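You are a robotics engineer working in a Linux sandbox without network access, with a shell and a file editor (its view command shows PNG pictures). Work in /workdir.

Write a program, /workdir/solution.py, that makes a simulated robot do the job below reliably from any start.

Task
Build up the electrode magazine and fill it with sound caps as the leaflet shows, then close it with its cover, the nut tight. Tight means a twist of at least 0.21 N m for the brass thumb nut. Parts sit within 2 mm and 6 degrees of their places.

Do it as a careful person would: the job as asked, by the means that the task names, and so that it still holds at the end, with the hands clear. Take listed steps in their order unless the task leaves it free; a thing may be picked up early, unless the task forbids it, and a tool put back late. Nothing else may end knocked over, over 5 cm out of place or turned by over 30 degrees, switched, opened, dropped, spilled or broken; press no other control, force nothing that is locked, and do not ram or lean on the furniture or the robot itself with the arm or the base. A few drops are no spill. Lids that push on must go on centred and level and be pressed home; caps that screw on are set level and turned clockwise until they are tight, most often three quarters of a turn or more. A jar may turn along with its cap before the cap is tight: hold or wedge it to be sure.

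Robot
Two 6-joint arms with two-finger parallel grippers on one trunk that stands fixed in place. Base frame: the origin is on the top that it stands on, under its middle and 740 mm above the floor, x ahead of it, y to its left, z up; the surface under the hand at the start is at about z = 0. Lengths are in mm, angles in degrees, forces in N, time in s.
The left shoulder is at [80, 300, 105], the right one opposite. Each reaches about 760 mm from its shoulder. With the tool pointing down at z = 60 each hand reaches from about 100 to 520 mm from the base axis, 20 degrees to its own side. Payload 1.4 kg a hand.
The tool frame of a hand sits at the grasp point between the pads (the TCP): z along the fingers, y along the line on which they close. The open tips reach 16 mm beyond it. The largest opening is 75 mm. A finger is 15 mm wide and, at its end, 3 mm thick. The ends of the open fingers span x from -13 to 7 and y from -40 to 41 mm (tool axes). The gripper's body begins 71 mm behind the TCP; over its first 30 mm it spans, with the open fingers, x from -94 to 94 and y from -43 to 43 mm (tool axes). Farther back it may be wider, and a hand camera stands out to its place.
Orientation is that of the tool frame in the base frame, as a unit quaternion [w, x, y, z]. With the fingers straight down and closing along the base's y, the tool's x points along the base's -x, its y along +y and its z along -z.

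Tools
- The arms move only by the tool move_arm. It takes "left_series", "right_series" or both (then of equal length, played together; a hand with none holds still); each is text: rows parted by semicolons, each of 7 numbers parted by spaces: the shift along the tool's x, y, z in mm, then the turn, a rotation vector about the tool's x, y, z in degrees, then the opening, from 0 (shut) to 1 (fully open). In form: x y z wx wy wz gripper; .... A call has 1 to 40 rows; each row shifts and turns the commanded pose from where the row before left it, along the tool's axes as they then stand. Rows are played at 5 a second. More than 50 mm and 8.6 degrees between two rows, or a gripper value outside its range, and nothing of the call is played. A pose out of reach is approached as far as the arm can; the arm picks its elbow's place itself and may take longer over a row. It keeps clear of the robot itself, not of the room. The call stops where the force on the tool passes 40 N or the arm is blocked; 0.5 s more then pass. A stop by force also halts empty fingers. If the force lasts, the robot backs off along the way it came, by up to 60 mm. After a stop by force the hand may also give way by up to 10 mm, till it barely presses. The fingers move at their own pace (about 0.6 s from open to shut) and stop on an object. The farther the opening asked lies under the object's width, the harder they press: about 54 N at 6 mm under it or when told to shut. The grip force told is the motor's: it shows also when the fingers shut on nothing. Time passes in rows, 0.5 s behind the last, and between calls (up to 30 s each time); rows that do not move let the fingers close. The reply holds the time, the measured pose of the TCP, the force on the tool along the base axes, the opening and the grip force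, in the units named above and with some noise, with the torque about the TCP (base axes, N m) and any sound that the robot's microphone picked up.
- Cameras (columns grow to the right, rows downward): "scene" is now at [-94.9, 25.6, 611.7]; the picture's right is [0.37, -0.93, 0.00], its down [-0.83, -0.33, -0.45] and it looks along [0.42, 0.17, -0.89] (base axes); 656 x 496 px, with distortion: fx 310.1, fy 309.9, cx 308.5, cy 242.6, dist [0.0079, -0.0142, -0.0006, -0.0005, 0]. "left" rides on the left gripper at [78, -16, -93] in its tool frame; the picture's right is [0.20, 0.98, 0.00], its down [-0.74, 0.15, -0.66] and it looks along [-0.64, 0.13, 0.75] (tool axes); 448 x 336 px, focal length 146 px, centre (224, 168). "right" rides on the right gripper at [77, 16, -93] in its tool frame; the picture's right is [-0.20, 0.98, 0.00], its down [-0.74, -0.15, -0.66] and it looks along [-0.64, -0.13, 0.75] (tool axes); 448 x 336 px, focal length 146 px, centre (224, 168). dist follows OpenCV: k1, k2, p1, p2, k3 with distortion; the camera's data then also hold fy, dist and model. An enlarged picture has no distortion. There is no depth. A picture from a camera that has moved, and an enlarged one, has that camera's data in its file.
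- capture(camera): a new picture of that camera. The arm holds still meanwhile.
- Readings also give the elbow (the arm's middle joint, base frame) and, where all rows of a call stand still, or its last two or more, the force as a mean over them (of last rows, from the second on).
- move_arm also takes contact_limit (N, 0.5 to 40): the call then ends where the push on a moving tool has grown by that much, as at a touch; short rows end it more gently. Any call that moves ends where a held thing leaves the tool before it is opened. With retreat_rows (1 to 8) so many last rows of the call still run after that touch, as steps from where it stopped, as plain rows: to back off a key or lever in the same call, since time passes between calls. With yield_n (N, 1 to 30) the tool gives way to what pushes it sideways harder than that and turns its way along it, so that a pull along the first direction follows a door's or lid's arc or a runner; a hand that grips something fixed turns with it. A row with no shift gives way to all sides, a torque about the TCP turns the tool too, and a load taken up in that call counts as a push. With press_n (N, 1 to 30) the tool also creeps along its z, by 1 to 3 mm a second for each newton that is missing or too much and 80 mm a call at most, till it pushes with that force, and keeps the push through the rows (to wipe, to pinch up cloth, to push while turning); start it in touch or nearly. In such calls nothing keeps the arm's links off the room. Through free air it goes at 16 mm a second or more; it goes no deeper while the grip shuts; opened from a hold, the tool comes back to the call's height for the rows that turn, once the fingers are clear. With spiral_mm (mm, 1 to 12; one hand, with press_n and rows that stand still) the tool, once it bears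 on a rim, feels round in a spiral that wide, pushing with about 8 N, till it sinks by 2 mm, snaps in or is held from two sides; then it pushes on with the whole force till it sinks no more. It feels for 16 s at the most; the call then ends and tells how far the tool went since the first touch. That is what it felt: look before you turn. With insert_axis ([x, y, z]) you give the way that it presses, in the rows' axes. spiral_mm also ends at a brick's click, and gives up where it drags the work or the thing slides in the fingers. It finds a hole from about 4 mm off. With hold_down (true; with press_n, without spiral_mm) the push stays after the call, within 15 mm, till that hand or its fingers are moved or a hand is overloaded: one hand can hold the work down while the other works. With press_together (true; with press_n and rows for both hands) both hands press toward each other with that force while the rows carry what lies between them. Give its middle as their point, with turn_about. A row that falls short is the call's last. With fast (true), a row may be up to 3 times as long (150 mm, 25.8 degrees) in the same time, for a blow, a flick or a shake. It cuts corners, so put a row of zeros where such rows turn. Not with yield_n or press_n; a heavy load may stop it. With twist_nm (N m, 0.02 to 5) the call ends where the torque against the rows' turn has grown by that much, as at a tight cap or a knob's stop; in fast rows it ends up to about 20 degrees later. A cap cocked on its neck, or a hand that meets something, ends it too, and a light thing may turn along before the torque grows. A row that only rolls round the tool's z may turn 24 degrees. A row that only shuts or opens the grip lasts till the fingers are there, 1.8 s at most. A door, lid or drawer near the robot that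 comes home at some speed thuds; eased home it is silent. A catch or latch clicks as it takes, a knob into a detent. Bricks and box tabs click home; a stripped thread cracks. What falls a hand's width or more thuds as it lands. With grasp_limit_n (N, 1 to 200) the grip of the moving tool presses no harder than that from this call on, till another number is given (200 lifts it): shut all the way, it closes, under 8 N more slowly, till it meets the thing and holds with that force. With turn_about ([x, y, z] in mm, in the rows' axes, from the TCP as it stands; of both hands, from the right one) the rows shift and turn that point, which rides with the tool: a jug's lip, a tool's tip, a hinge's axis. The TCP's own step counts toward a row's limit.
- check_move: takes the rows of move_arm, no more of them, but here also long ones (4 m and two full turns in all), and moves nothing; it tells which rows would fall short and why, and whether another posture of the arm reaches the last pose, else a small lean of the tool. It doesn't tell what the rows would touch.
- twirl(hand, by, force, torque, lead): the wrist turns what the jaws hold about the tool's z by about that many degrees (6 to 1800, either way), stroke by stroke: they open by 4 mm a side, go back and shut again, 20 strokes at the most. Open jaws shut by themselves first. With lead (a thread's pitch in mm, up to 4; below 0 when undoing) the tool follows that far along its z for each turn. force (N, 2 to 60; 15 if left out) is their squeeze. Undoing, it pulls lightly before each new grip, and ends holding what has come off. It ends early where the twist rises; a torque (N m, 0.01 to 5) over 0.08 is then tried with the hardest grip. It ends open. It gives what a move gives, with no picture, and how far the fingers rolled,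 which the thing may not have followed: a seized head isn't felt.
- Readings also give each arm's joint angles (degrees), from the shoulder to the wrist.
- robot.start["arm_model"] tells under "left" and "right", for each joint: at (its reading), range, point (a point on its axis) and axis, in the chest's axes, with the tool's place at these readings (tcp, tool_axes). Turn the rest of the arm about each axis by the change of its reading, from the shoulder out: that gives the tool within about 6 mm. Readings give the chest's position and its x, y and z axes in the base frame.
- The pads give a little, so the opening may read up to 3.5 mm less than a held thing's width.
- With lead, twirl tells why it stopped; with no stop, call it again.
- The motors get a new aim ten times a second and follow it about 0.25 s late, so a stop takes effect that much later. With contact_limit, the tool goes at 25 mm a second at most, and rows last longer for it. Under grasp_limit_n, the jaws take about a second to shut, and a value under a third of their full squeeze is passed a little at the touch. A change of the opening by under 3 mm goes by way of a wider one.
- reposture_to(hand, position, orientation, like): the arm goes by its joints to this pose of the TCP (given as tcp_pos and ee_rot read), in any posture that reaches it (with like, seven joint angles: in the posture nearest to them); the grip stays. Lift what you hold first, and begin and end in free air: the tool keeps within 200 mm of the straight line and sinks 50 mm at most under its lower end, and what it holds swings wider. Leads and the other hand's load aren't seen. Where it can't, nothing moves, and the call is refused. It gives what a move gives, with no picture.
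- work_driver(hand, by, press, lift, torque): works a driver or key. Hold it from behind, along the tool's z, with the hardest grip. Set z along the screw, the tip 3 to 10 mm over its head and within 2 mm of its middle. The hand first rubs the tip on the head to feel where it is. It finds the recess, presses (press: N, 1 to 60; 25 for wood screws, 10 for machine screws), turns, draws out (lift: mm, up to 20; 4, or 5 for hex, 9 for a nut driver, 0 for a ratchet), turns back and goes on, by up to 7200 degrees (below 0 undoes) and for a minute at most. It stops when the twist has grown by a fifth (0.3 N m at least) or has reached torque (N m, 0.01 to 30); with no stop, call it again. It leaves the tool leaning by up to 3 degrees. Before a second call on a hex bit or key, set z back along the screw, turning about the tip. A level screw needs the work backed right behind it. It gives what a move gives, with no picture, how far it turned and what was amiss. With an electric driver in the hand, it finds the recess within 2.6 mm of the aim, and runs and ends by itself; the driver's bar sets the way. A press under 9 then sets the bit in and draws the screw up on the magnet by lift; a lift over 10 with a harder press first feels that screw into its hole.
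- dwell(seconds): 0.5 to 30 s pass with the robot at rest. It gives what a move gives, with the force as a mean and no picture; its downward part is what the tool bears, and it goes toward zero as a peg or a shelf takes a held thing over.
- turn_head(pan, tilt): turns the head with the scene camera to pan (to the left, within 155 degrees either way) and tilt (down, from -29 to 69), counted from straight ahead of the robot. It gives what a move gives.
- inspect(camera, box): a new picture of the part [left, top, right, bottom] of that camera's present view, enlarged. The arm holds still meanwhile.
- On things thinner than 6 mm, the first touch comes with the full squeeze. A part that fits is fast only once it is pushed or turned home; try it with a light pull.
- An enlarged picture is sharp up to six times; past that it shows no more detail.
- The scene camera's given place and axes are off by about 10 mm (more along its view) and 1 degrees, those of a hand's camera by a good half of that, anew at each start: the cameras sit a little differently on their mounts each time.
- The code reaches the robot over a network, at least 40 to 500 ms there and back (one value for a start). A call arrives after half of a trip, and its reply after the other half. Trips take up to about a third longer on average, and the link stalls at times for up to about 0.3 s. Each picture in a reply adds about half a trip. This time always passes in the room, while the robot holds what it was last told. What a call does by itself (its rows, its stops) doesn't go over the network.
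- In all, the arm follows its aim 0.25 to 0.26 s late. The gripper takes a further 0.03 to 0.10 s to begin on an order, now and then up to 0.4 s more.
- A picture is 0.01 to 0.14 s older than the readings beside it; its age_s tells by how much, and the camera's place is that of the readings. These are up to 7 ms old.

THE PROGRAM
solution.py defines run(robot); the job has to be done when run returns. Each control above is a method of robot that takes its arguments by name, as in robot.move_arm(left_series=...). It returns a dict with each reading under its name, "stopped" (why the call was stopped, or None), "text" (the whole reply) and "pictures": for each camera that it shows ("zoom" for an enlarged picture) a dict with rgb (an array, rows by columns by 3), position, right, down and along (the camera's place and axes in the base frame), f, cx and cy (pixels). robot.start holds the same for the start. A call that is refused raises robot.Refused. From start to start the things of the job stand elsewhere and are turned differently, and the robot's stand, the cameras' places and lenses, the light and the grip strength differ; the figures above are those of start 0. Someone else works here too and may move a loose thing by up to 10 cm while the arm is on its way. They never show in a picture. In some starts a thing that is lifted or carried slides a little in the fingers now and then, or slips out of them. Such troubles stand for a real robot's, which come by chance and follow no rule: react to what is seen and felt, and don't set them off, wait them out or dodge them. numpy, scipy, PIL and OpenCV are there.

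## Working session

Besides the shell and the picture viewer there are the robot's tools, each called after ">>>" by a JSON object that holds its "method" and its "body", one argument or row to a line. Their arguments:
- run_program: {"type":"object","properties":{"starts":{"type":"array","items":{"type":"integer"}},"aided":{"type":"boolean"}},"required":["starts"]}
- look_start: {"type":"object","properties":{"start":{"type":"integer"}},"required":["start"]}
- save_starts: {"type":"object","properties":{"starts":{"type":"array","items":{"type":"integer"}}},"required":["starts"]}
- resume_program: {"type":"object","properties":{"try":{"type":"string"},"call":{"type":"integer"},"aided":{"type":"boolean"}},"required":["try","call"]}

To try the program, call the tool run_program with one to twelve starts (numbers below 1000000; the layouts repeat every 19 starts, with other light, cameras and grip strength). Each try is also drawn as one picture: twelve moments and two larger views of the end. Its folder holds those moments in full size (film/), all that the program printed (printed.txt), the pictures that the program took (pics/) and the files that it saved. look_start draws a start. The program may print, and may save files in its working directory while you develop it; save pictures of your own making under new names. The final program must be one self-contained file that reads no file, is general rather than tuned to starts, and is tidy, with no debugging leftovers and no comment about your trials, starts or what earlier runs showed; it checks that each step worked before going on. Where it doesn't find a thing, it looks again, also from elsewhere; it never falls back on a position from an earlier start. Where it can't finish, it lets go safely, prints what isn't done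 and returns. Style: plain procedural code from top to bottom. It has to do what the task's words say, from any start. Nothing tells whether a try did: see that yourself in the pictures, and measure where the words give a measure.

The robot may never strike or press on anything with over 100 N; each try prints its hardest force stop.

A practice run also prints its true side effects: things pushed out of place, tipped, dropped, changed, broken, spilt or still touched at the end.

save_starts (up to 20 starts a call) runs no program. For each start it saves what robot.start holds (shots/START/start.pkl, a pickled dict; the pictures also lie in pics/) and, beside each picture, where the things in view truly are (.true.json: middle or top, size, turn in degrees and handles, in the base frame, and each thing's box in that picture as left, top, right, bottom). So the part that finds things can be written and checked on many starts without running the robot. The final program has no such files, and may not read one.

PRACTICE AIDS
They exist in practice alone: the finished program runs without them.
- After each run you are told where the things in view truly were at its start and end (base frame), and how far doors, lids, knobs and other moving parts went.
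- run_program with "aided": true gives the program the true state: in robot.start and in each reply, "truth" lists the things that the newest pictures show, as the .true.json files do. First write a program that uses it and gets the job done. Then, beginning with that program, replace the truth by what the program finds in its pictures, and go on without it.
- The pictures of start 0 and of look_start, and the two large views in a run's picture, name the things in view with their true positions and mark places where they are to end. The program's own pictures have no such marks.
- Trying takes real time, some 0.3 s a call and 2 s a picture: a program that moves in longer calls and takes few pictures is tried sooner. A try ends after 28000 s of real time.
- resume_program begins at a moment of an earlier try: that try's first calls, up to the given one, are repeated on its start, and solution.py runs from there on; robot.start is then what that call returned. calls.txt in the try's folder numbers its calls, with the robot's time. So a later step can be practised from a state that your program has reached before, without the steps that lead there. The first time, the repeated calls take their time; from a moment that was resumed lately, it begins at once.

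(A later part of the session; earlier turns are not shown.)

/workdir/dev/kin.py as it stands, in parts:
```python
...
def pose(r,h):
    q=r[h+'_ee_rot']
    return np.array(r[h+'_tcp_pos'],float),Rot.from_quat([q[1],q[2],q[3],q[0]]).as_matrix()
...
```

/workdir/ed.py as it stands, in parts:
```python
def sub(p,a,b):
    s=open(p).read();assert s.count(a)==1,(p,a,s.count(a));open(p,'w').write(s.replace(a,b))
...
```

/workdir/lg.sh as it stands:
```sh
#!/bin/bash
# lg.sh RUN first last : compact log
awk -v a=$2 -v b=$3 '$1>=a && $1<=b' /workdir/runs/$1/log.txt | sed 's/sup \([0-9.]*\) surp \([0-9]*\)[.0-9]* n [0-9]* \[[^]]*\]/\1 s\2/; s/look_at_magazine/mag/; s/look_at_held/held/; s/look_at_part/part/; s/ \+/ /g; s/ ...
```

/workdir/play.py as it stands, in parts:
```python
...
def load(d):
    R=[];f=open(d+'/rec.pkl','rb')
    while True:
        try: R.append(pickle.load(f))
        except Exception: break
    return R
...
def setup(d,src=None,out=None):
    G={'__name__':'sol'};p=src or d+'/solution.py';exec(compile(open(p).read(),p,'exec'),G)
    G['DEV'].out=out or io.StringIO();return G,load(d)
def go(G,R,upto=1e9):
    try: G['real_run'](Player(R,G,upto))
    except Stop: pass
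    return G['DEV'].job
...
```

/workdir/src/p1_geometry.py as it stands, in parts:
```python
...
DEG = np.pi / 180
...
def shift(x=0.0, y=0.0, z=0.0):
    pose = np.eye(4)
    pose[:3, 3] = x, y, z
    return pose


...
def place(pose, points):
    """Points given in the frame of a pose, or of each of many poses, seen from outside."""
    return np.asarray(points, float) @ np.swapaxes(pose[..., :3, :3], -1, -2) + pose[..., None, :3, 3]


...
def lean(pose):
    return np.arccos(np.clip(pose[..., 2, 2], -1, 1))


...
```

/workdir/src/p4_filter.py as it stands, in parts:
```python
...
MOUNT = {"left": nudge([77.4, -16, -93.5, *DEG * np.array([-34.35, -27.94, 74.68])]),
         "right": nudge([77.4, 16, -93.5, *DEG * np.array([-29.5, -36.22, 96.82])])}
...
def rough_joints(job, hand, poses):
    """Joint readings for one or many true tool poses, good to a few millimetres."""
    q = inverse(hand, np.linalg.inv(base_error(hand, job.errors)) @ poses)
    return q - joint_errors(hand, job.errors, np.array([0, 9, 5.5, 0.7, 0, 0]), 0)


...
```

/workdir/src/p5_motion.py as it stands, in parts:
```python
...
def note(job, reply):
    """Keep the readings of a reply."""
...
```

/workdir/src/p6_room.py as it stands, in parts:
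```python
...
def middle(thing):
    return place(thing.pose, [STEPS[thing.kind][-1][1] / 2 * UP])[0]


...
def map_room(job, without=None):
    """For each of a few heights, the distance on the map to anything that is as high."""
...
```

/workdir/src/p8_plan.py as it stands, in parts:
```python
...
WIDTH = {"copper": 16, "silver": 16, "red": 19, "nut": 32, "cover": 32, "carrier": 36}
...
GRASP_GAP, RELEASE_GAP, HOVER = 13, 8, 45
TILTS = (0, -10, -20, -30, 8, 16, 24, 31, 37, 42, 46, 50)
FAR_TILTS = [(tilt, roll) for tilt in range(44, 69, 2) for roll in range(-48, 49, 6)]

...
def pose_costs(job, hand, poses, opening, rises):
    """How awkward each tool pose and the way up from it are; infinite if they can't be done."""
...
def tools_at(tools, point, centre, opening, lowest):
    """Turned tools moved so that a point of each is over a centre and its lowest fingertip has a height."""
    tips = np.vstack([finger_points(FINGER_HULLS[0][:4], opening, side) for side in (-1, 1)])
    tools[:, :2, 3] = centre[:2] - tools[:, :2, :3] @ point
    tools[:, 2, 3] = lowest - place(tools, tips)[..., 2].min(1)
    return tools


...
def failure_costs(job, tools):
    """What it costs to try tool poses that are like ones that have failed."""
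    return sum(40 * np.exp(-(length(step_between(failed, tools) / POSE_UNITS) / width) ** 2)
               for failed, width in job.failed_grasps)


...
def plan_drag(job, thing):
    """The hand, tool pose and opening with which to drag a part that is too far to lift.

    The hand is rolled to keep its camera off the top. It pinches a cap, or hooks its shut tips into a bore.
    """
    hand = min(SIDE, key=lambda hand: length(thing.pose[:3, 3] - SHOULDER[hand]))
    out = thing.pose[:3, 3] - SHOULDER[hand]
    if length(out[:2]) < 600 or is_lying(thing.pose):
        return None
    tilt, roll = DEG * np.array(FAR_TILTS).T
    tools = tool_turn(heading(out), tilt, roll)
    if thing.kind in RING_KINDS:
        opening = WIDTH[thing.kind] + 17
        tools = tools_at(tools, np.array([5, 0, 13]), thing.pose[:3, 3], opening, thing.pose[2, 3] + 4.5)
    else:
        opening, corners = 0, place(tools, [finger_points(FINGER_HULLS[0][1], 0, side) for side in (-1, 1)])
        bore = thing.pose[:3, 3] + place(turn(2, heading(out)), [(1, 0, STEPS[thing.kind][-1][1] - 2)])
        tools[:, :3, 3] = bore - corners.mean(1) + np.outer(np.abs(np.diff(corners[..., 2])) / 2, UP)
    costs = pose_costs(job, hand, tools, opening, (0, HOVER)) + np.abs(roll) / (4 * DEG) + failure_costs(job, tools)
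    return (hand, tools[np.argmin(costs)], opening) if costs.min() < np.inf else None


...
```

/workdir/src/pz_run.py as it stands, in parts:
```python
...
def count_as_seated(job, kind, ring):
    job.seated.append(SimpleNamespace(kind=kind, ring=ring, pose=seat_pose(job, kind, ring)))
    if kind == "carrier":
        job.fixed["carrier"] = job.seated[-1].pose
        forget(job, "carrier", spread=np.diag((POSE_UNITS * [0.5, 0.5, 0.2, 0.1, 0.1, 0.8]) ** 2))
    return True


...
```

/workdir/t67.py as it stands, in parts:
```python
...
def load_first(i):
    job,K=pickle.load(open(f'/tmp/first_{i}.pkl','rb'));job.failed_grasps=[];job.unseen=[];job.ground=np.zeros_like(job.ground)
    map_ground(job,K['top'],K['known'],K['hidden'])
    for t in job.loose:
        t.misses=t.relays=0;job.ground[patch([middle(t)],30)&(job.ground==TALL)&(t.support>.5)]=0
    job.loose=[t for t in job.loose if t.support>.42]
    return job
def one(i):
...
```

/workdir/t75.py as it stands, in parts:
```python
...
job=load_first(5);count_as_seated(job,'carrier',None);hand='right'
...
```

```bash
cd /workdir && ./lg.sh 033_start23 100 175 220 | head -80; cat lib.py; cat play.py; cat state.py; cat show.py
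```

```text
 100 130.1 lower -> 9.72
 101 130.1 part -> 0.69 s1 copper [ 769.4 -166.6 10.9] lean 0.00 true [768, -151, 11] tilt 0
 103 133.2 aim -> 1.54
 106 137.9 lower -> 7.03
 107 137.9 part -> 0.66 s0 copper [ 769.6 -166.5 10.9] lean 0.00 true [768, -151, 11] tilt 0
 108 140.6 move_tool -> True [12 25 45] miss [-1. -0.8 -6.4]
 108 140.6 approach -> moved
 108 140.6 plan_grasp -> copper [ 769.6 -166.5 10.9] lean 0.00 none
 108 140.6 plan_drag -> right tilt 66.00 q [ 9.2 75.6 32.8 8.9 -1. 43.3]
 108 140.6 approach right
 112 143.3 part -> 0.73 s0 copper [ 767.8 -167.9 11. ] lean 0.00 true [768, -151, 11] tilt 0
 113 145.8 move_tool -> True [30 16] miss [ 0.8 5.3 14.5]
 114 145.8 part -> 0.68 s0 copper [ 767.6 -167.7 11. ] lean 0.00 true [768, -151, 11] tilt 0
 115 147.8 move_tool -> True [6] miss [1.1 1.1 6.5]
 116 147.8 part -> 0.73 s0 copper [ 766.4 -167.7 11. ] lean 0.00 true [768, -151, 11] tilt 0
 118 151.6 aim -> 2.63
 119 153.3 lower -> -0.84
 120 153.3 part -> 0.73 s1 copper [ 767.6 -167.5 11. ] lean 0.00 true [768, -151, 11] tilt 0
 123 158.1 aim -> 4.39
 125 161.1 lower -> -1.01
 126 161.1 part -> 0.69 s0 copper [ 768.5 -166.8 11. ] lean 0.00 true [768, -151, 11] tilt 0
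 126 161.1 approach -> there
 126 161.1 draw_nearer right
 132 172.9 part -> none copper [ 680.1 -183.5 11. ] lean 0.00 true [764, -133, 11] tilt 0
 132 172.9 draw_nearer -> False
 133 181.8 survey
 157 194.8 survey -> True housing [ 389.3 -168.6 -0. ] cover [272 175 8] 1.00; copper [ 317 -330 11] 0.87; copper [ 538 -312 15] 0.87; copper [ 760 -149 11] 0.86; copper [ 228 -278 11] 0.85; copper [ 271 -216 11] 0.83; c
 157 194.8 plan_grasp -> copper [ 760.1 -148.5 11. ] lean 0.00 none
 157 194.8 plan_drag -> right tilt 64.00 q [11.4 76.7 28.2 14.5 -0.4 31.5]
 157 194.8 approach right
 161 218.8 part -> none copper [ 760.1 -148.5 11. ] lean 0.00 true [764, -133, 11] tilt 0
 163 221.1 part -> 0.79 s1 copper [ 768.9 -148.3 10.9] lean 0.00 true [764, -133, 11] tilt 0
 163 221.1 move_tool -> False [30 16] miss [-7.5 4.9 3.1] F None
 163 221.1 move_tool -> False [6] miss [-6.5 5.1 12.8] F None
 163 221.1 aim -> 9.30
 164 223.6 lower -> -2.46
 165 223.6 part -> 0.61 s5 copper [ 769. -148. 10.8] lean 0.00 true [764, -133, 11] tilt 0
 166 225.4 aim -> 10.66
 168 228.3 lower -> -0.19
 169 228.3 part -> 0.64 s0 copper [ 767.6 -148.2 10.8] lean 0.00 true [764, -133, 11] tilt 0
 169 228.3 move_tool -> False [12 25 45] miss [ -3.6 -0.8 -43.9] F None
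 170 230.8 approach -> moved
 170 230.8 plan_grasp -> copper [ 767.6 -148.2 10.8] lean 0.00 none
 170 230.8 search_with_hands copper
import glob,pickle,json,time,sys
for f in sorted(glob.glob('/workdir/src/p*.py')): exec(compile(open(f).read(),f,'exec'))
np.set_printoptions(precision=2,suppress=True,linewidth=200)
def loadpic(path):
    c=json.load(open(path+'.json'))
    for k in ('position','right','down','along'): c[k]=np.array(c[k])
    c['rgb']=cv2.imread(path+'.png')[:,:,::-1].copy();return c
def dots(im,uv,col=(0,255,0),scale=1,r=12):
    for u,v in uv:
        if abs(u)<5000 and abs(v)<5000: cv2.circle(im,(int((u+.5)*scale*16-8),int((v+.5)*scale*16-8)),r,col,-1,cv2.LINE_AA,4)
def big(rgb,scale=1): return cv2.resize(np.ascontiguousarray(rgb[:,:,::-1]).astype(np.uint8),None,fx=scale,fy=scale,interpolation=cv2.INTER_CUBIC)
def grid(ims,cols,path='/workdir/pics/a.png'):
    h=max(i.shape[0] for i in ims);w=max(i.shape[1] for i in ims);ims=[np.pad(i,((0,h-i.shape[0]),(0,w-i.shape[1]),(0,0))) for i in ims]
    while len(ims)%cols: ims.append(0*ims[0])
    cv2.imwrite(path,np.vstack([np.hstack(ims[i:i+cols]) for i in range(0,len(ims),cols)]))
"""play.py RUNDIR : offline replay of a recorded try with the solution.py of that try (or SRC=path). Gives load(), PLAY."""
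import pickle,cv2,numpy as np,sys,os,io
def load(d):
    R=[];f=open(d+'/rec.pkl','rb')
    while True:
        try: R.append(pickle.load(f))
        except Exception: break
    return R
def unpack(r):
    r=dict(r);r['pictures']={k:dict(p,rgb=cv2.imdecode(p['rgb'],1)) for k,p in r['pictures'].items()};return r
class Stop(BaseException): pass
class Player:
    class Refused(Exception): pass
    def __init__(s,R,G,upto=1e9): s.R=R;s.G=G;s.start=unpack(R[0][2]);s.i=0;s.upto=upto
    def __getattr__(s,name):
        def call(**k):
            s.i+=1
            if s.i>=len(s.R) or s.i>s.upto: raise Stop()
            n,kk,r=s.R[s.i]
            if n!=name: print('DIVERGED at',s.i,n,name);raise Stop()
            if isinstance(r,str): s.G['DEV'].n+=1;raise s.Refused(r)
            r=unpack(r);s.G['seen_reply'](name,k,r);return r
        return call
def setup(d,src=None,out=None):
    G={'__name__':'sol'};p=src or d+'/solution.py';exec(compile(open(p).read(),p,'exec'),G)
    G['DEV'].out=out or io.StringIO();return G,load(d)
def go(G,R,upto=1e9):
    try: G['real_run'](Player(R,G,upto))
    except Stop: pass
    return G['DEV'].job
def overlay(G,store):
    """Keep (call number, view, outline, fits) of every search."""
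    f=G['search']
    def g(view,outline,priors,*a,**k):
        r=f(view,outline,priors,*a,**k);store.append((G['DEV'].n,view,outline,priors,r));return r
    G['search']=g
def draw(G,item,scale=1,prior=False):
    n,view,outline,priors,fits=item
    im=cv2.resize(np.ascontiguousarray(np.clip(view.image*np.where(view.clear[...,None]>0,1,.7),0,255)[:,:,::-1]).astype(np.uint8),None,fx=scale,fy=scale,interpolation=cv2.INTER_CUBIC)
    for pose,col in ([(priors[0][0],(255,0,255))] if prior or not fits else [])+[(f.pose,(0,255,0)) for f in fits[:1]]:
        rows=G['visible_rows'](view,outline,pose)
        for u,v in G['projected'](view,rows,pose)[0]: cv2.circle(im,(int((u+.5)*scale*16-8),int((v+.5)*scale*16-8)),12,col,-1,cv2.LINE_AA,4)
    cv2.putText(im,f"{n} "+(f"{fits[0].support:.2f}" if fits else ''),(4,16),0,.5,(0,255,255),1,cv2.LINE_AA);return im
def grid(ims,cols,path='/workdir/pics/a.png'):
    h=max(i.shape[0] for i in ims);w=max(i.shape[1] for i in ims);ims=[np.pad(i,((0,h-i.shape[0]),(0,w-i.shape[1]),(0,0))) for i in ims]
    while len(ims)%cols: ims.append(0*ims[0])
    cv2.imwrite(path,np.vstack([np.hstack(ims[i:i+cols]) for i in range(0,len(ims),cols)]))
if __name__=='__main__':
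    # play.py RUN first last [cols] [scale]: overlays of the searches between these calls
    d='/workdir/runs/'+sys.argv[1];a,b=int(sys.argv[2]),int(sys.argv[3]);G,R=setup(d);S=[];overlay(G,S)
    try: go(G,R,b)
    except Exception as e: print('EXC',repr(e))
    S=[s for s in S if a<=s[0]<=b];print(len(S))
    grid([draw(G,s,float(sys.argv[5]) if len(sys.argv)>5 else 1) for s in S],int(sys.argv[4]) if len(sys.argv)>4 else 4)
"""state.py RUN upto : replay and pickle the job as it was at the last plan_grasp -> /tmp/RUN_upto.pkl"""
import os
os.environ['OMP_NUM_THREADS']='1';os.environ['OPENBLAS_NUM_THREADS']='1'
from play import *
cv2.setNumThreads(1)
run,upto=sys.argv[1],int(sys.argv[2]);G,R=setup('/workdir/runs/'+run);job=go(G,R,upto)
job.robot=job.wides=None;pickle.dump(job,open(f'/tmp/{run}_{upto}.pkl','wb'))
# show.py scale cols RUN:call,call ... : raw pictures of these calls
from play import *
sc=float(sys.argv[1]);ims=[]
for a in sys.argv[3:]:
    run,calls=a.split(':');calls=list(map(int,calls.split(',')));f=open('/workdir/runs/'+run+'/rec.pkl','rb')
    for n in range(max(calls)+1):
        r=pickle.load(f)
        if n in calls and 'zoom' in r[2]['pictures']:
            im=cv2.resize(unpack(r[2])['pictures']['zoom']['rgb'][:,:,::-1].copy(),None,fx=sc,fy=sc,interpolation=cv2.INTER_CUBIC);cv2.putText(im,f"{run[3:]} {n}",(4,16),0,.5,(0,255,255),1,cv2.LINE_AA);ims.append(im)
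grid(ims,int(sys.argv[2]))
```

```bash
cd /workdir && cat mkstate.py; cat t74.py; cat > t80.py <<'E'
from play import *
R=load('/workdir/runs/033_start24')
for n in range(120,131):
    name,k,r=R[n]
    if name=='check_move':
        rows=k['right_series'].split(';');print(n,len(rows),r['text'][:400])
    else: print(n,name,r.get('right_tcp_pos') if isinstance(r,dict) else r,r.get('right_joint angles'))
E
python3 t80.py; grep -c . runs/033_start24/log.txt; grep "plan_grasp -> copper" runs/033_start24/log.txt | awk '{$1="";$2="";print}' | sort | uniq -c | sort -rn | head -20
```

```text
# mkstate.py RUN N : job state after call N of a recorded try -> dev/state.py (for resume_program)
from play import *
import base64,zlib
G,R=setup('/workdir/runs/'+sys.argv[1]);job=go(G,R,int(sys.argv[2]));job.robot=None;job.wides={};job.room=None
open('/workdir/dev/state.py','w').write("\n\nimport base64, zlib, pickle\ndef load_job(robot):\n    job = pickle.loads(zlib.decompress(base64.b64decode(%r)))\n    job.robot = robot; map_room(job); DEV.job = job; DEV.n = %s\n    return job\n"%(base64.b64encode(zlib.compress(pickle.dumps(job))),sys.argv[2]))
print(os.path.getsize('/workdir/dev/state.py'))
exec(open('/workdir/t67.py').read().split("def one(i)")[0])
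job=load_first(5);count_as_seated(job,'carrier',None)
print(job.fixed['housing'][:3,3], job.errors[SLOT['right','base']]/POSE_UNITS)
off=job.fixed['housing'][:3,3]-[315,-240,0]
t=SimpleNamespace(kind='copper',pose=shift(117,-353,0),support=1,misses=0,relays=0)
job.errors[:]=0
map_room(job,t)
hand='right';op=29;balls=hand_balls(hand,op)
for tilt in (-20,-30,-38,-45,-52,-58,-64):
    TILTS=(tilt,)
    tools,c0=grasp_poses(job,hand,t);R=[]
    for rise in (0,15,45):
        tl=lifted(hand,tools,rise);q=rough_joints(job,hand,tl);ok=np.isfinite(q).all(1);q=np.nan_to_num(q);c=place(tl,balls[:,:3])
        R.append([np.where(ok,joint_room(q)/DEG,-99),clearance(job,c,balls[:,3]+3*(balls[:,3]>10),1.5),ground_gap(job,c,balls[:,3]+2*(balls[:,3]>10)),clearance(job,link_balls(hand,q)[:,5:],48),own_gap(hand,q,balls)+12])
    R=np.min(R,0).T
    for i in np.argsort(-R.min(1))[:2]: print(tilt,R[i],(rough_joints(job,hand,tools[i])/DEG).round(),c0[i])
print(np.unique(job.ground[patch([(117,-353)],40)]))
120 inspect None None
121 reposture_to [154.4, -417.1, 137.8] [-42.5, -19.5, 0.0, 117.7, 80.5, 91.4, -25.2]
122 40 right hand would fall short: row 16, 17, 18, 19, 20 (row 16: the arm would meet the robot's body; short by 4.0 mm and 3.0 degrees; no clear posture reaches the last pose from here)
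123 40 right hand would fall short: row 20, 32, 33, 34, 35, 36, 37, 38, 39, 40 (row 20: the arm would meet the robot's body; short by 9.0 mm and 7.0 degrees; no clear posture reaches the last pose from here)
124 36 right hand would fall short: row 24, 26, 28, 29, 30, 32, 33, 34, 35, 36 (row 24: the arm would meet the robot's body; short by 7.0 mm and 1.0 degrees; no clear posture reaches the last pose from here)
125 reposture_to [154.5, -417.3, 137.7] [-42.4, -19.5, 0.0, 117.7, 80.5, 91.4, -25.2]
126 40 right hand would fall short: row 13, 14, 15, 16, 17, 18, 19, 20, 21 (row 13: the arm would meet the robot's body; short by 3.0 mm and 3.0 degrees; no clear posture reaches the last pose from here)
127 reposture_to [154.5, -417.3, 137.6] [-42.4, -19.5, 0.0, 117.7, 80.5, 91.4, -25.2]
128 40 right hand would fall short: row 15, 16, 17, 18, 19, 20 (row 15: the arm would meet the robot's body; short by 5.0 mm and 3.0 degrees; no clear posture reaches the last pose from here)
129 40 right hand would fall short: row 20, 32, 33, 34, 35, 36, 37, 38, 39, 40 (row 20: the arm would meet the robot's body; short by 11.0 mm and 7.0 degrees; no clear posture reaches the last pose from here)
130 36 right hand would fall short: row 26, 27, 28, 29, 30, 32, 33, 34, 35, 36 (row 26: the arm would meet the robot's body; short by 4.0 mm and 3.0 degrees; no clear posture reaches the last pose from here)
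910
     25   plan_grasp -> copper [ 122.3 -347.4 10.9] lean 0.00 right tilt 30.00 q [-93.1 -5.7 147. 64.3 -11.3 24.1]
     25   plan_grasp -> copper [ 122.3 -347.4 10.9] lean 0.00 right tilt 30.00 q [-60.2 2.8 139.7 66. -3.3 8.9]
     20   plan_grasp -> copper [ 122.3 -347.4 10.9] lean 0.00 right tilt 30.00 q [-60.2 2.1 139.1 67.3 -3.4 8.9]
     16   plan_grasp -> copper [ 122.3 -347.4 10.9] lean 0.00 right tilt 30.00 q [-93.1 -6.6 146.4 65.8 -11.3 24.1]
     16   plan_grasp -> copper [ 122.3 -347.4 10.9] lean 0.00 right tilt 20.00 q [-70.5 -12.3 145. 65. -5. 18.5]
     12   plan_grasp -> copper [ 122.3 -347.4 10.9] lean 0.00 right tilt 20.00 q [-82.5 -16.3 147.6 65.2 -7.5 26.2]
      9   plan_grasp -> copper [ 122.3 -347.4 10.9] lean 0.00 right tilt 20.00 q [-70.6 -11.6 145.8 63.6 -5. 18.5]
      8   plan_grasp -> copper [ 122.3 -347.4 10.9] lean 0.00 right tilt 30.00 q [-79.6 -1.3 143.4 64.9 -8.3 18.3]
      5   plan_grasp -> copper [ 122.3 -347.4 10.9] lean 0.00 right tilt 30.00 q [-73. 0.4 141.9 65.3 -6.7 15.2]
      2   plan_grasp -> copper [ 122.3 -347.4 10.9] lean 0.00 right tilt 20.00 q [-82.5 -15.6 148.4 63.7 -7.5 26.2]
      1   plan_grasp -> copper [ 122.3 -347.4 10.9] lean 0.00 right tilt 20.00 q [-76.5 -14.1 146.2 65.1 -6.3 22.4]
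```

```bash
cd /workdir; ls runs/033_start23 runs/033_start23/film; ls dev
```

```text
runs/033_start23:
calls.txt
film
film.png
log.txt
pics
printed.txt
rec.pkl
solution.py

runs/033_start23/film:
00_0s.png
01_24s.png
02_65s.png
03_95s.png
04_121s.png
05_155s.png
06_210s.png
07_268s.png
08_350s.png
09_461s.png
10_576s.png
11_705s.png
exp1.py
exp10.py
exp11.py
exp12.py
exp13.py
exp2.py
exp28.py
exp3.py
exp4.py
exp5.py
exp6.py
exp7.py
exp8.py
exp9.py
hard.py
kin.py
nutonly.py
rec.py
silveronly.py
smoke.py
state.py
state_017_276.py
vis.py
```

```bash
cd /workdir && cat > t81.py <<'E'
import sys
from play import *
run,a,b=sys.argv[1],int(sys.argv[2]),int(sys.argv[3])
G,R=setup('/workdir/runs/'+run);f=G['seen_reply'];note=G['note']
np.set_printoptions(precision=1,suppress=True,linewidth=200)
def n2(job,reply):
    r=note(job,reply);n=G['DEV'].n
    if a<=n<=b:
        h='right';T=G['tool_pose'](job,h);arm=job.arms[h];P=G['place']
        tips=[P(T,G['finger_points']([(7,0,16),(-4,0,16),(7,3,16),(-4,3,16)],arm.opening,s)) for s in (-1,1)]
        cam=(T@G['camera_mount'](job,h))[:3,3]
        print(n,R[n][0][:4],'q',arm.q/G['DEG'],'op',arm.opening,'tips',tips[0][:2].mean(0),tips[1][:2].mean(0),'low',round(min(t[:,2].min() for t in tips),1),'cam',cam[2].round(1),'F',reply[h+'_contact_force'],[t['centre'] for t in G['DEV'].fresh if t['centre'][0]>700 and 'copper' in t['name']])
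    return r
G['note']=n2
go(G,R,b)
E
python3 t81.py 033_start23 86 132 2>&1 | cut -c1-230
```

```text
86 move q [23.2 28.2 86.  63.   3.8  6.1] op 44.1 tips [ 393.4 -190.3   35.8] [ 384.7 -147.1   34.9] low 34.2 cam 143.0 F [4.0, 0.1, 2.5] [[768.0, -151.0, 11.0]]
87 move q [22.8 27.3 77.  73.1  3.5  6.2] op 44.1 tips [ 393.6 -190.9   80.4] [ 385.  -147.7   79.6] low 78.9 cam 187.9 F [-0.5, 0.1, -3.9] [[768.0, -151.0, 11.0]]
89 repo q [22.8 27.4 76.9 73.1  3.6  6.1] op 44.1 tips [ 393.7 -190.6   80.8] [ 385.1 -147.3   80. ] low 79.4 cam 188.4 F [-0.4, 0.7, -0.3] [[768.0, -151.0, 11.0]]
91 move q [ 9.3 68.9 38.1  6.6 -0.9 37.5] op 41.1 tips [ 769.4 -185.4   54.9] [ 773.2 -153.5   80.5] low 49.1 cam 60.4 F [-15.7, -2.5, 0.9] [[768.0, -151.0, 11.0]]
93 move q [ 9.6 74.1 29.8  9.5 -1.2 37.4] op 33.3 tips [ 777.4 -179.    46.2] [ 780.3 -153.3   67.1] low 40.5 cam 49.7 F [-3.9, -1.5, 1.7] [[768.0, -151.0, 11.0]]
95 move q [ 9.6 74.7 32.1  8.7 -0.8 37.5] op 33.3 tips [ 772.6 -180.6   22.1] [ 776.4 -154.6   42.7] low 16.5 cam 30.6 F [0.1, 0.1, 1.8] [[768.0, -151.0, 11.0]]
97 move q [ 9.6 74.4 32.7  8.4 -0.9 37.5] op 33.3 tips [ 772.6 -180.3   22.8] [ 776.4 -154.4   43.4] low 17.2 cam 31.0 F [8.0, 1.3, -0.1] [[768.0, -151.0, 11.0]]
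98 move q [ 9.6 75.2 31.7  8.9 -1.  37.5] op 33.3 tips [ 773.2 -180.2   20.4] [ 777.  -154.3   41. ] low 14.8 cam 28.8 F [-1.4, 0.0, 3.4] [[768.0, -151.0, 11.0]]
99 move q [ 9.6 75.1 31.9  8.8 -1.  37.5] op 33.3 tips [ 772.7 -180.3   18.9] [ 776.6 -154.4   39.5] low 13.3 cam 27.7 F [-0.3, 0.5, 2.9] [[768.0, -151.0, 11.0]]
100 move q [ 9.6 75.8 30.7  9.4 -1.  37.5] op 33.3 tips [ 773.8 -180.1   19.5] [ 777.7 -154.2   40.1] low 13.9 cam 28.1 F [-2.5, -0.9, 2.7] [[768.0, -151.0, 11.0]]
102 move q [ 9.6 75.8 30.7  8.5 -1.  37.5] op 33.3 tips [ 775.2 -179.7   21.4] [ 778.9 -153.9   42.1] low 15.8 cam 28.6 F [2.4, 1.4, 0.0] [[768.0, -151.0, 11.0]]
103 move q [ 9.6 75.2 31.8  8.8 -1.  37.5] op 33.3 tips [ 772.9 -180.1   18.3] [ 776.8 -154.2   38.9] low 12.7 cam 27.0 F [5.2, -0.3, -1.4] [[768.0, -151.0, 11.0]]
104 move q [ 9.6 75.9 30.6  9.5 -1.  37.5] op 33.3 tips [ 773.4 -179.9   18.2] [ 777.3 -154.    38.8] low 12.6 cam 27.2 F [-5.4, -1.3, 3.2] [[768.0, -151.0, 11.0]]
105 move q [ 9.6 75.4 31.5  9.  -1.  37.5] op 33.3 tips [ 772.3 -180.1   16.2] [ 776.3 -154.1   36.8] low 10.6 cam 25.8 F [-1.8, -1.1, 2.7] [[768.0, -151.0, 11.0]]
106 move q [ 9.7 76.1 30.4  9.6 -1.  37.5] op 33.3 tips [ 773.4 -179.6   16.9] [ 777.4 -153.7   37.4] low 11.3 cam 26.0 F [-4.8, -0.7, 2.8] [[768.0, -151.0, 11.0]]
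108 move q [ 9.4 72.4 31.7  8.7 -1.1 37.5] op 33.3 tips [ 776.2 -179.6   53.8] [ 779.1 -153.9   74.7] low 48.1 cam 56.4 F [7.2, 1.8, -2.7] [[768.0, -151.0, 11.0]]
109 repo q [ 9.4 72.2 32.3  8.5 -1.  37.5] op 33.3 tips [ 775.5 -179.7   52.8] [ 778.5 -154.    73.7] low 47.1 cam 55.7 F [1.4, 0.5, 0.3] [[768.0, -151.0, 11.0]]
111 move q [ 9.3 71.5 33.4  8.  -1.  43.4] op 41.1 tips [ 774.2 -178.8   52.7] [ 779.4 -149.7   81.2] low 47.1 cam 66.0 F [9.2, 1.1, -0.8] [[768.0, -151.0, 11.0]]
113 move q [ 9.3 72.2 34.6  7.5 -1.3 43.4] op 33.3 tips [ 772.  -175.8   40.1] [ 776.7 -152.2   63.1] low 34.6 cam 54.1 F [-0.3, 0.4, 2.5] [[768.0, -151.0, 11.0]]
115 move q [ 9.  73.1 35.9  6.4 -0.9 43.3] op 33.3 tips [ 771.  -180.2   22.3] [ 776.2 -156.5   45.2] low 16.9 cam 38.3 F [-0.1, 0.2, 2.9] [[768.0, -151.0, 11.0]]
117 move q [ 9.1 72.9 36.3  6.5 -1.  43.3] op 33.3 tips [ 770.2 -180.5   20.3] [ 775.6 -156.9   43.1] low 14.9 cam 36.9 F [7.1, 2.1, -1.3] [[768.0, -151.0, 11.0]]
118 move q [ 9.3 72.9 36.3  7.  -1.  43.3] op 33.3 tips [ 769.1 -180.7   18.6] [ 774.6 -157.    41.3] low 13.1 cam 36.2 F [7.3, 1.6, -1.3] [[768.0, -151.0, 11.0]]
119 move q [ 9.3 72.7 37.9  6.7 -1.  43.4] op 33.3 tips [ 764.9 -180.6    9. ] [ 770.9 -156.8   31.5] low 3.6 cam 29.3 F [0.5, 0.1, 3.0] [[768.0, -151.0, 11.0]]
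121 move q [ 9.4 72.1 38.3  6.4 -1.  43.4] op 33.3 tips [ 765.5 -180.1   14.5] [ 771.3 -156.3   37.1] low 9.1 cam 33.7 F [13.4, 2.2, -1.8] [[768.0, -151.0, 11.0]]
122 move q [ 9.3 72.1 38.6  3.6 -1.  43.4] op 33.3 tips [ 771.4 -179.2   23.3] [ 776.2 -155.6   46.3] low 17.8 cam 36.8 F [8.5, 1.0, 0.2] [[768.0, -151.0, 11.0]]
123 move q [ 9.3 72.4 38.1  5.1 -0.4 43.4] op 33.3 tips [ 769.9 -180.8   20.3] [ 775.2 -157.1   43.1] low 14.9 cam 35.8 F [1.6, 0.4, -0.2] [[768.0, -151.0, 11.0]]
124 move q [ 9.3 73.2 37.6  5.3 -0.6 43.4] op 33.3 tips [ 769.3 -180.9   12.8] [ 774.9 -157.2   35.5] low 7.3 cam 29.6 F [-6.4, -0.9, 3.1] [[768.0, -151.0, 11.0]]
125 move q [ 9.4 73.6 37.3  5.5 -0.6 43.4] op 33.3 tips [ 769.  -180.9    8.8] [ 774.7 -157.1   31.4] low 3.3 cam 26.4 F [-7.4, -1.9, 2.8] [[768.0, -151.0, 11.0]]
127 move q [ 9.1 73.7 37.6  5.2 -0.6 43.4] op 33.3 tips [ 768.2 -181.7    4.6] [ 774.1 -158.    27.2] low -0.8 cam 23.0 F [-5.2, -1.7, 4.5] [[768.0, -151.0, 11.0]]
128 move q [ 9.1 73.8 37.7  4.  -0.5 43.4] op 0.0 tips [ 773.6 -169.5   19.5] [ 773.6 -169.5   19.5] low 14.0 cam 24.0 F [-5.0, -0.1, 1.8] [[764.0, -133.0, 11.0]]
129 move q [  8.7  49.5  86.3 -18.7  -0.9  42.9] op 0.0 tips [ 682.6 -185.1   10.3] [ 682.6 -185.1   10.3] low 4.9 cam 18.4 F [10.0, 2.8, -3.5] [[764.0, -133.0, 11.0]]
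130 move q [  8.6  48.9  86.4 -19.5  -2.1  43. ] op 38.1 tips [ 681.5 -196.     7.9] [ 687.3 -168.9   34. ] low 2.4 cam 26.2 F [7.3, 1.9, -2.7] [[764.0, -133.0, 11.0]]
131 move q [  8.7  44.5  86.5 -19.6  -2.   43. ] op 38.1 tips [ 686.7 -195.1   55.9] [ 690.6 -168.2   82.6] low 50.3 cam 64.5 F [6.2, 1.5, -2.7] [[764.0, -133.0, 11.0]]
```

```bash
cd /workdir && python3 show.py 1 4 033_start23:101,107,112,114,116,120,126,132 && ls runs/033_start23/pics | head -3
```

```text
000_left.json
000_left.png
000_right.json
```

View /workdir/pics/a.png

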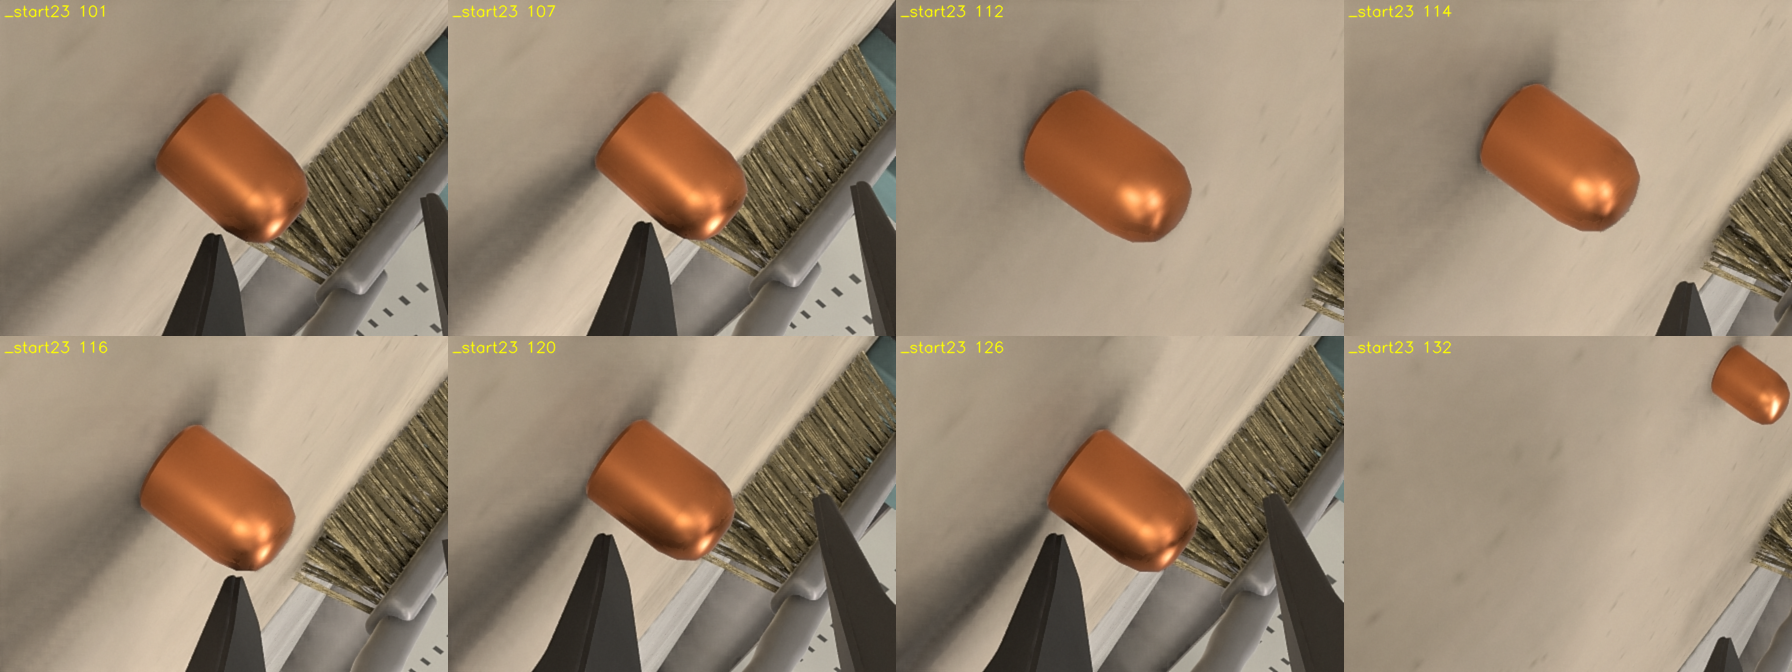

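```bash
cd /workdir && cat > t82.py <<'E'
import sys
from play import *
run,a,b=sys.argv[1],int(sys.argv[2]),int(sys.argv[3])
G,R=setup('/workdir/runs/'+run);fo=G['follow']
np.set_printoptions(precision=2,suppress=True,linewidth=200)
def f2(job,hand,path,*x,**k):
    q0=job.arms[hand].q.copy();r=fo(job,hand,path,*x,**k);n=G['DEV'].n;arm=job.arms[hand];D=G['DEG']
    if a<=n<=b and path: print(n,'want',((path[-1]-q0)/D)[1:4],'got',((arm.q-q0)/D)[1:4],'cmd-q',((arm.command-arm.q)/D)[1:4],'q',(arm.q/D)[1:4],'rows',len(R[n][1][hand+'_series'].split(';')),k, R[n][2]['text'].split('\n')[0][:60])
    return r
G['follow']=f2
go(G,R,b)
E
python3 t82.py 033_start23 90 170 2>&1 | cut -c1-230
```

```text
91 want [ 42.34 -39.63 -66.12] got [ 41.51 -38.77 -66.47] cmd-q [ 1.96 -1.83 -1.51] q [68.92 38.09  6.59] rows 13 {'rest': 2} time_s: 119.2
93 want [ 4.92 -4.99  2.1 ] got [ 5.25 -8.35  2.99] cmd-q [0.81 2.39 0.32] q [74.12 29.81  9.49] rows 5 {} time_s: 121.4
95 want [1.75 0.73 0.53] got [ 0.56  2.36 -0.74] cmd-q [ 2.2  -0.48  2.24] q [74.72 32.13  8.72] rows 5 {} time_s: 123.5
97 want [0.   0.   0.78] got [-0.2   0.35 -0.21] cmd-q [-0.29 -0.27  2.2 ] q [74.41 32.7   8.39] rows 5 {'rest': 3, 'learn': True} time_s: 125.5
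98 want [1.18 0.   0.  ] got [ 0.82 -0.99  0.5 ] cmd-q [ 1.61  1.08 -0.71] q [75.23 31.7   8.89] rows 5 {'stride': 5.0} time_s: 127.2
99 want [0.57 0.   0.  ] got [-0.09  0.22 -0.09] cmd-q [ 1.91 -0.13 -0.12] q [75.14 31.92  8.81] rows 4 {'stride': 5.0} time_s: 128.7
100 want [0.74 0.   0.  ] got [ 0.66 -1.23  0.58] cmd-q [ 1.32  1.32 -0.79] q [75.8  30.69  9.38] rows 4 {'stride': 5.0} time_s: 130.1
102 want [ 0.   0.  -0.8] got [ 0.04 -0.15 -0.8 ] cmd-q [-0.54  0.23 -1.87] q [75.76 30.68  8.55] rows 2 {'rest': 0} time_s: 131.6
103 want [0.   0.   1.38] got [-0.55  1.11  0.24] cmd-q [ 0.06 -1.03  2.59] q [75.21 31.79  8.78] rows 5 {'rest': 3, 'learn': True} time_s: 133.2
104 want [0.81 0.   0.  ] got [ 0.66 -1.2   0.72] cmd-q [ 1.4   1.28 -0.81] q [75.87 30.59  9.51] rows 5 {'stride': 5.0} time_s: 134.9
105 want [0.57 0.   0.  ] got [-0.45  0.95 -0.47] cmd-q [ 2.27 -0.86  0.38] q [75.42 31.54  9.04] rows 4 {'stride': 5.0} time_s: 136.4
106 want [0.77 0.   0.  ] got [ 0.69 -1.17  0.52] cmd-q [ 1.33  1.26 -0.61] q [76.11 30.37  9.56] rows 4 {'stride': 5.0} time_s: 137.9
108 want [-3.79  0.48 -0.55] got [-3.75  1.4  -0.92] cmd-q [-2.26 -0.02 -1.5 ] q [72.39 31.71  8.71] rows 8 {} time_s: 140.6
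111 want [-0.17  0.85  0.08] got [-0.62  1.14 -0.55] cmd-q [-1.78  0.38  0.54] q [71.53 33.42  7.95] rows 4 {'rest': 2} time_s: 143.3
113 want [ 1.37  1.97 -0.8 ] got [ 0.56  1.31 -0.42] cmd-q [ 2.06 -0.07  1.31] q [72.17 34.62  7.54] rows 6 {} time_s: 145.8
115 want [ 1.56  0.74 -0.34] got [ 0.98  1.19 -1.1 ] cmd-q [ 2.06  0.21 -0.96] q [73.13 35.87  6.4 ] rows 5 {} time_s: 147.8
117 want [0.   0.   1.27] got [-0.22  0.38  0.13] cmd-q [-0.04 -0.38  2.68] q [72.91 36.29  6.49] rows 5 {'rest': 3, 'learn': True} time_s: 149.9
118 want [0.   0.   0.78] got [ 0.01 -0.    0.49] cmd-q [-0.28 -0.    2.07] q [72.92 36.29  6.98] rows 5 {'rest': 3, 'learn': True} time_s: 151.6
119 want [0.82 0.   0.  ] got [-0.26  1.62 -0.26] cmd-q [ 2.79 -1.62  0.47] q [72.67 37.91  6.72] rows 5 {'stride': 5.0} time_s: 153.3
121 want [-0.49  0.    0.  ] got [-0.62  0.49 -0.28] cmd-q [-2.1  -0.5   0.49] q [72.14 38.3   6.42] rows 4 {'stride': 10.0} time_s: 155.4
122 want [ 0.    0.   -2.62] got [-0.03  0.29 -2.83] cmd-q [-0.23 -0.3  -1.27] q [72.11 38.59  3.58] rows 2 {'rest': 0} time_s: 156.4
123 want [0.   0.   1.11] got [ 0.26 -0.53  1.48] cmd-q [-0.52  0.53  1.52] q [72.37 38.06  5.07] rows 5 {'rest': 3, 'learn': True} time_s: 158.1
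124 want [0.86 0.   0.  ] got [ 0.81 -0.44  0.25] cmd-q [ 1.77  0.44 -0.12] q [73.18 37.61  5.32] rows 5 {'stride': 5.0} time_s: 159.8
125 want [0.33 0.   0.  ] got [ 0.47 -0.32  0.19] cmd-q [ 1.57  0.32 -0.06] q [73.65 37.29  5.51] rows 3 {'stride': 5.0} time_s: 161.1
127 want [ 0.65  0.02 -0.09] got [-0.11  0.58 -0.46] cmd-q [ 2.48 -0.59 -1.11] q [73.67 37.6   5.21] rows 5 {'stride': 6.0, 'rest': 2} time_s: 163.2
129 want [-24.37  48.85 -22.82] got [-24.28  48.64 -22.67] cmd-q [-2.06  0.69 -1.64] q [ 49.54  86.34 -18.68] rows 22 {'stride': 6.0, 'rest': 2} time_s: 169.6
131 want [-4.05  0.    0.  ] got [-4.39  0.12 -0.09] cmd-q [-1.61 -0.12  0.22] q [ 44.5   86.48 -19.61] rows 6 {} time_s: 172.9
133 want [-20.48 -18.53  95.68] got [-19.83 -18.34  95.8 ] cmd-q [ 0.7  -0.68 -1.6 ] q [24.65 68.19 76.12] rows 38 {} time_s: 181.8
160 want [ 48.07 -38.82 -61.98] got [ 52.79 -45.53 -58.8 ] cmd-q [-3.01  6.21 -4.66] q [77.62 22.06 17.27] rows 40 {'rest': 2} time_s: 218.8
164 want [1.58 0.   0.  ] got [ 3.15 -2.4   0.5 ] cmd-q [ 0.15  2.4  -0.37] q [80.87 20.29 17.01] rows 6 {'stride': 5.0} time_s: 223.6
166 want [-0.67  0.    0.  ] got [-2.74  4.31 -1.03] cmd-q [-0.2  -4.31  1.16] q [77.97 24.79 15.8 ] rows 4 {'stride': 10.0} time_s: 225.4
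167 want [0.29 0.   0.  ] got [ 2.18 -4.7   2.22] cmd-q [-0.17  4.69 -2.09] q [80.16 20.09 18.02] rows 4 {'stride': 5.0} time_s: 226.9
168 want [0.57 0.   0.  ] got [ 2.51 -3.18  0.04] cmd-q [-0.21  3.17  0.1 ] q [82.67 16.92 18.06] rows 4 {'stride': 5.0} time_s: 228.3
170 want [-3.54  0.    0.  ] got [-6.65 -1.53 -1.01] cmd-q [0.86 1.53 1.14] q [75.56 16.29 16.51] rows 6 {'stride': 15.0} time_s: 230.8
```

```bash
cd /workdir && cat ed.py && cp -r src src_bak_s11 && python3 - <<'E'
from ed import *
sub('src/p8_plan.py','''        opening = WIDTH[thing.kind] + 17
        tools = tools_at(tools, np.array([5, 0, 13]), thing.pose[:3, 3], opening, thing.pose[2, 3] + 4.5)
''','''        opening = WIDTH[thing.kind] + 22
        tools = tools_at(tools, np.array([3, 0, 11]), thing.pose[:3, 3], opening, thing.pose[2, 3] + 6)
        tools = tools[place(tools, [MOUNT[hand][:3, 3]])[:, 0, 2] > thing.pose[2, 3] + 30]
''')
sub('src/p8_plan.py','''    costs = pose_costs(job, hand, tools, opening, (0, HOVER)) + np.abs(roll) / (4 * DEG) + failure_costs(job, tools)
''','''    costs = pose_costs(job, hand, tools, opening, (0, HOVER)) + 20 * np.abs(tools[:, 2, 1]) + failure_costs(job, tools)
''')
sub('src/p8_plan.py','range(-48, 49, 6)]','range(-54, 55, 3)]')
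E
cat > t83.py <<'E'
exec(open('/workdir/t67.py').read().split("def one(i)")[0])
job=load_first(4);count_as_seated(job,'carrier',None)
job.errors[:]=0
for x,y in ((768,-151),(775,-151),(760,-151),(745,-151),(780,-151)):
    t=SimpleNamespace(kind='copper',pose=shift(x,y,0),support=1,misses=0,relays=0)
    job.loose=[l for l in job.loose if middle(l)[0]<735]
    map_room(job,t)
    r=plan_drag(job,t)
    if r is None: print(x,y,None);continue
    h,T,op=r;print(x,y,h,'tilt',180-lean(T)/DEG,'slope',np.arcsin(T[2,1])/DEG,rough_joints(job,h,T)/DEG,'cam',(T@MOUNT[h])[2,3])
E
python3 t83.py
```

```text
def sub(p,a,b):
    s=open(p).read();assert s.count(a)==1,(p,a,s.count(a));open(p,'w').write(s.replace(a,b))
def fn(p,name,text):
    """replace the whole top-level function"""
    import re
    s=open(p).read();a=s.index('def '+name+'(');m=re.search(r'\n\n\n(?=\S)',s[a:]);b=a+m.start()+1 if m else len(s)
    open(p,'w').write(s[:a]+text.strip('\n')+'\n'+s[b:] if text else s[:a]+s[b+2:])
768 -151 right tilt 59.999999999999986 slope 30.59970343120789 [ 9.2  73.65 29.71 16.67 -2.33 34.66] cam 30.769103944063474
775 -151 right tilt 62.000000000000014 slope 45.587466268339426 [ 8.06 72.02 35.82 10.21 -3.27 52.26] cam 48.014837636612334
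760 -151 right tilt 58.000000000000014 slope 27.508493402969844 [ 9.52 72.53 30.32 19.18 -2.12 31.67] cam 31.50680142676306
745 -151 right tilt 54.0 slope 19.211540523713023 [10.39 72.35 27.64 26.02 -1.52 22.9 ] cam 30.83585012656274
780 -151 right tilt 62.000000000000014 slope 45.587466268339426 [ 8.01 75.31 29.21 13.52 -3.25 52.27] cam 48.014837636612334
```

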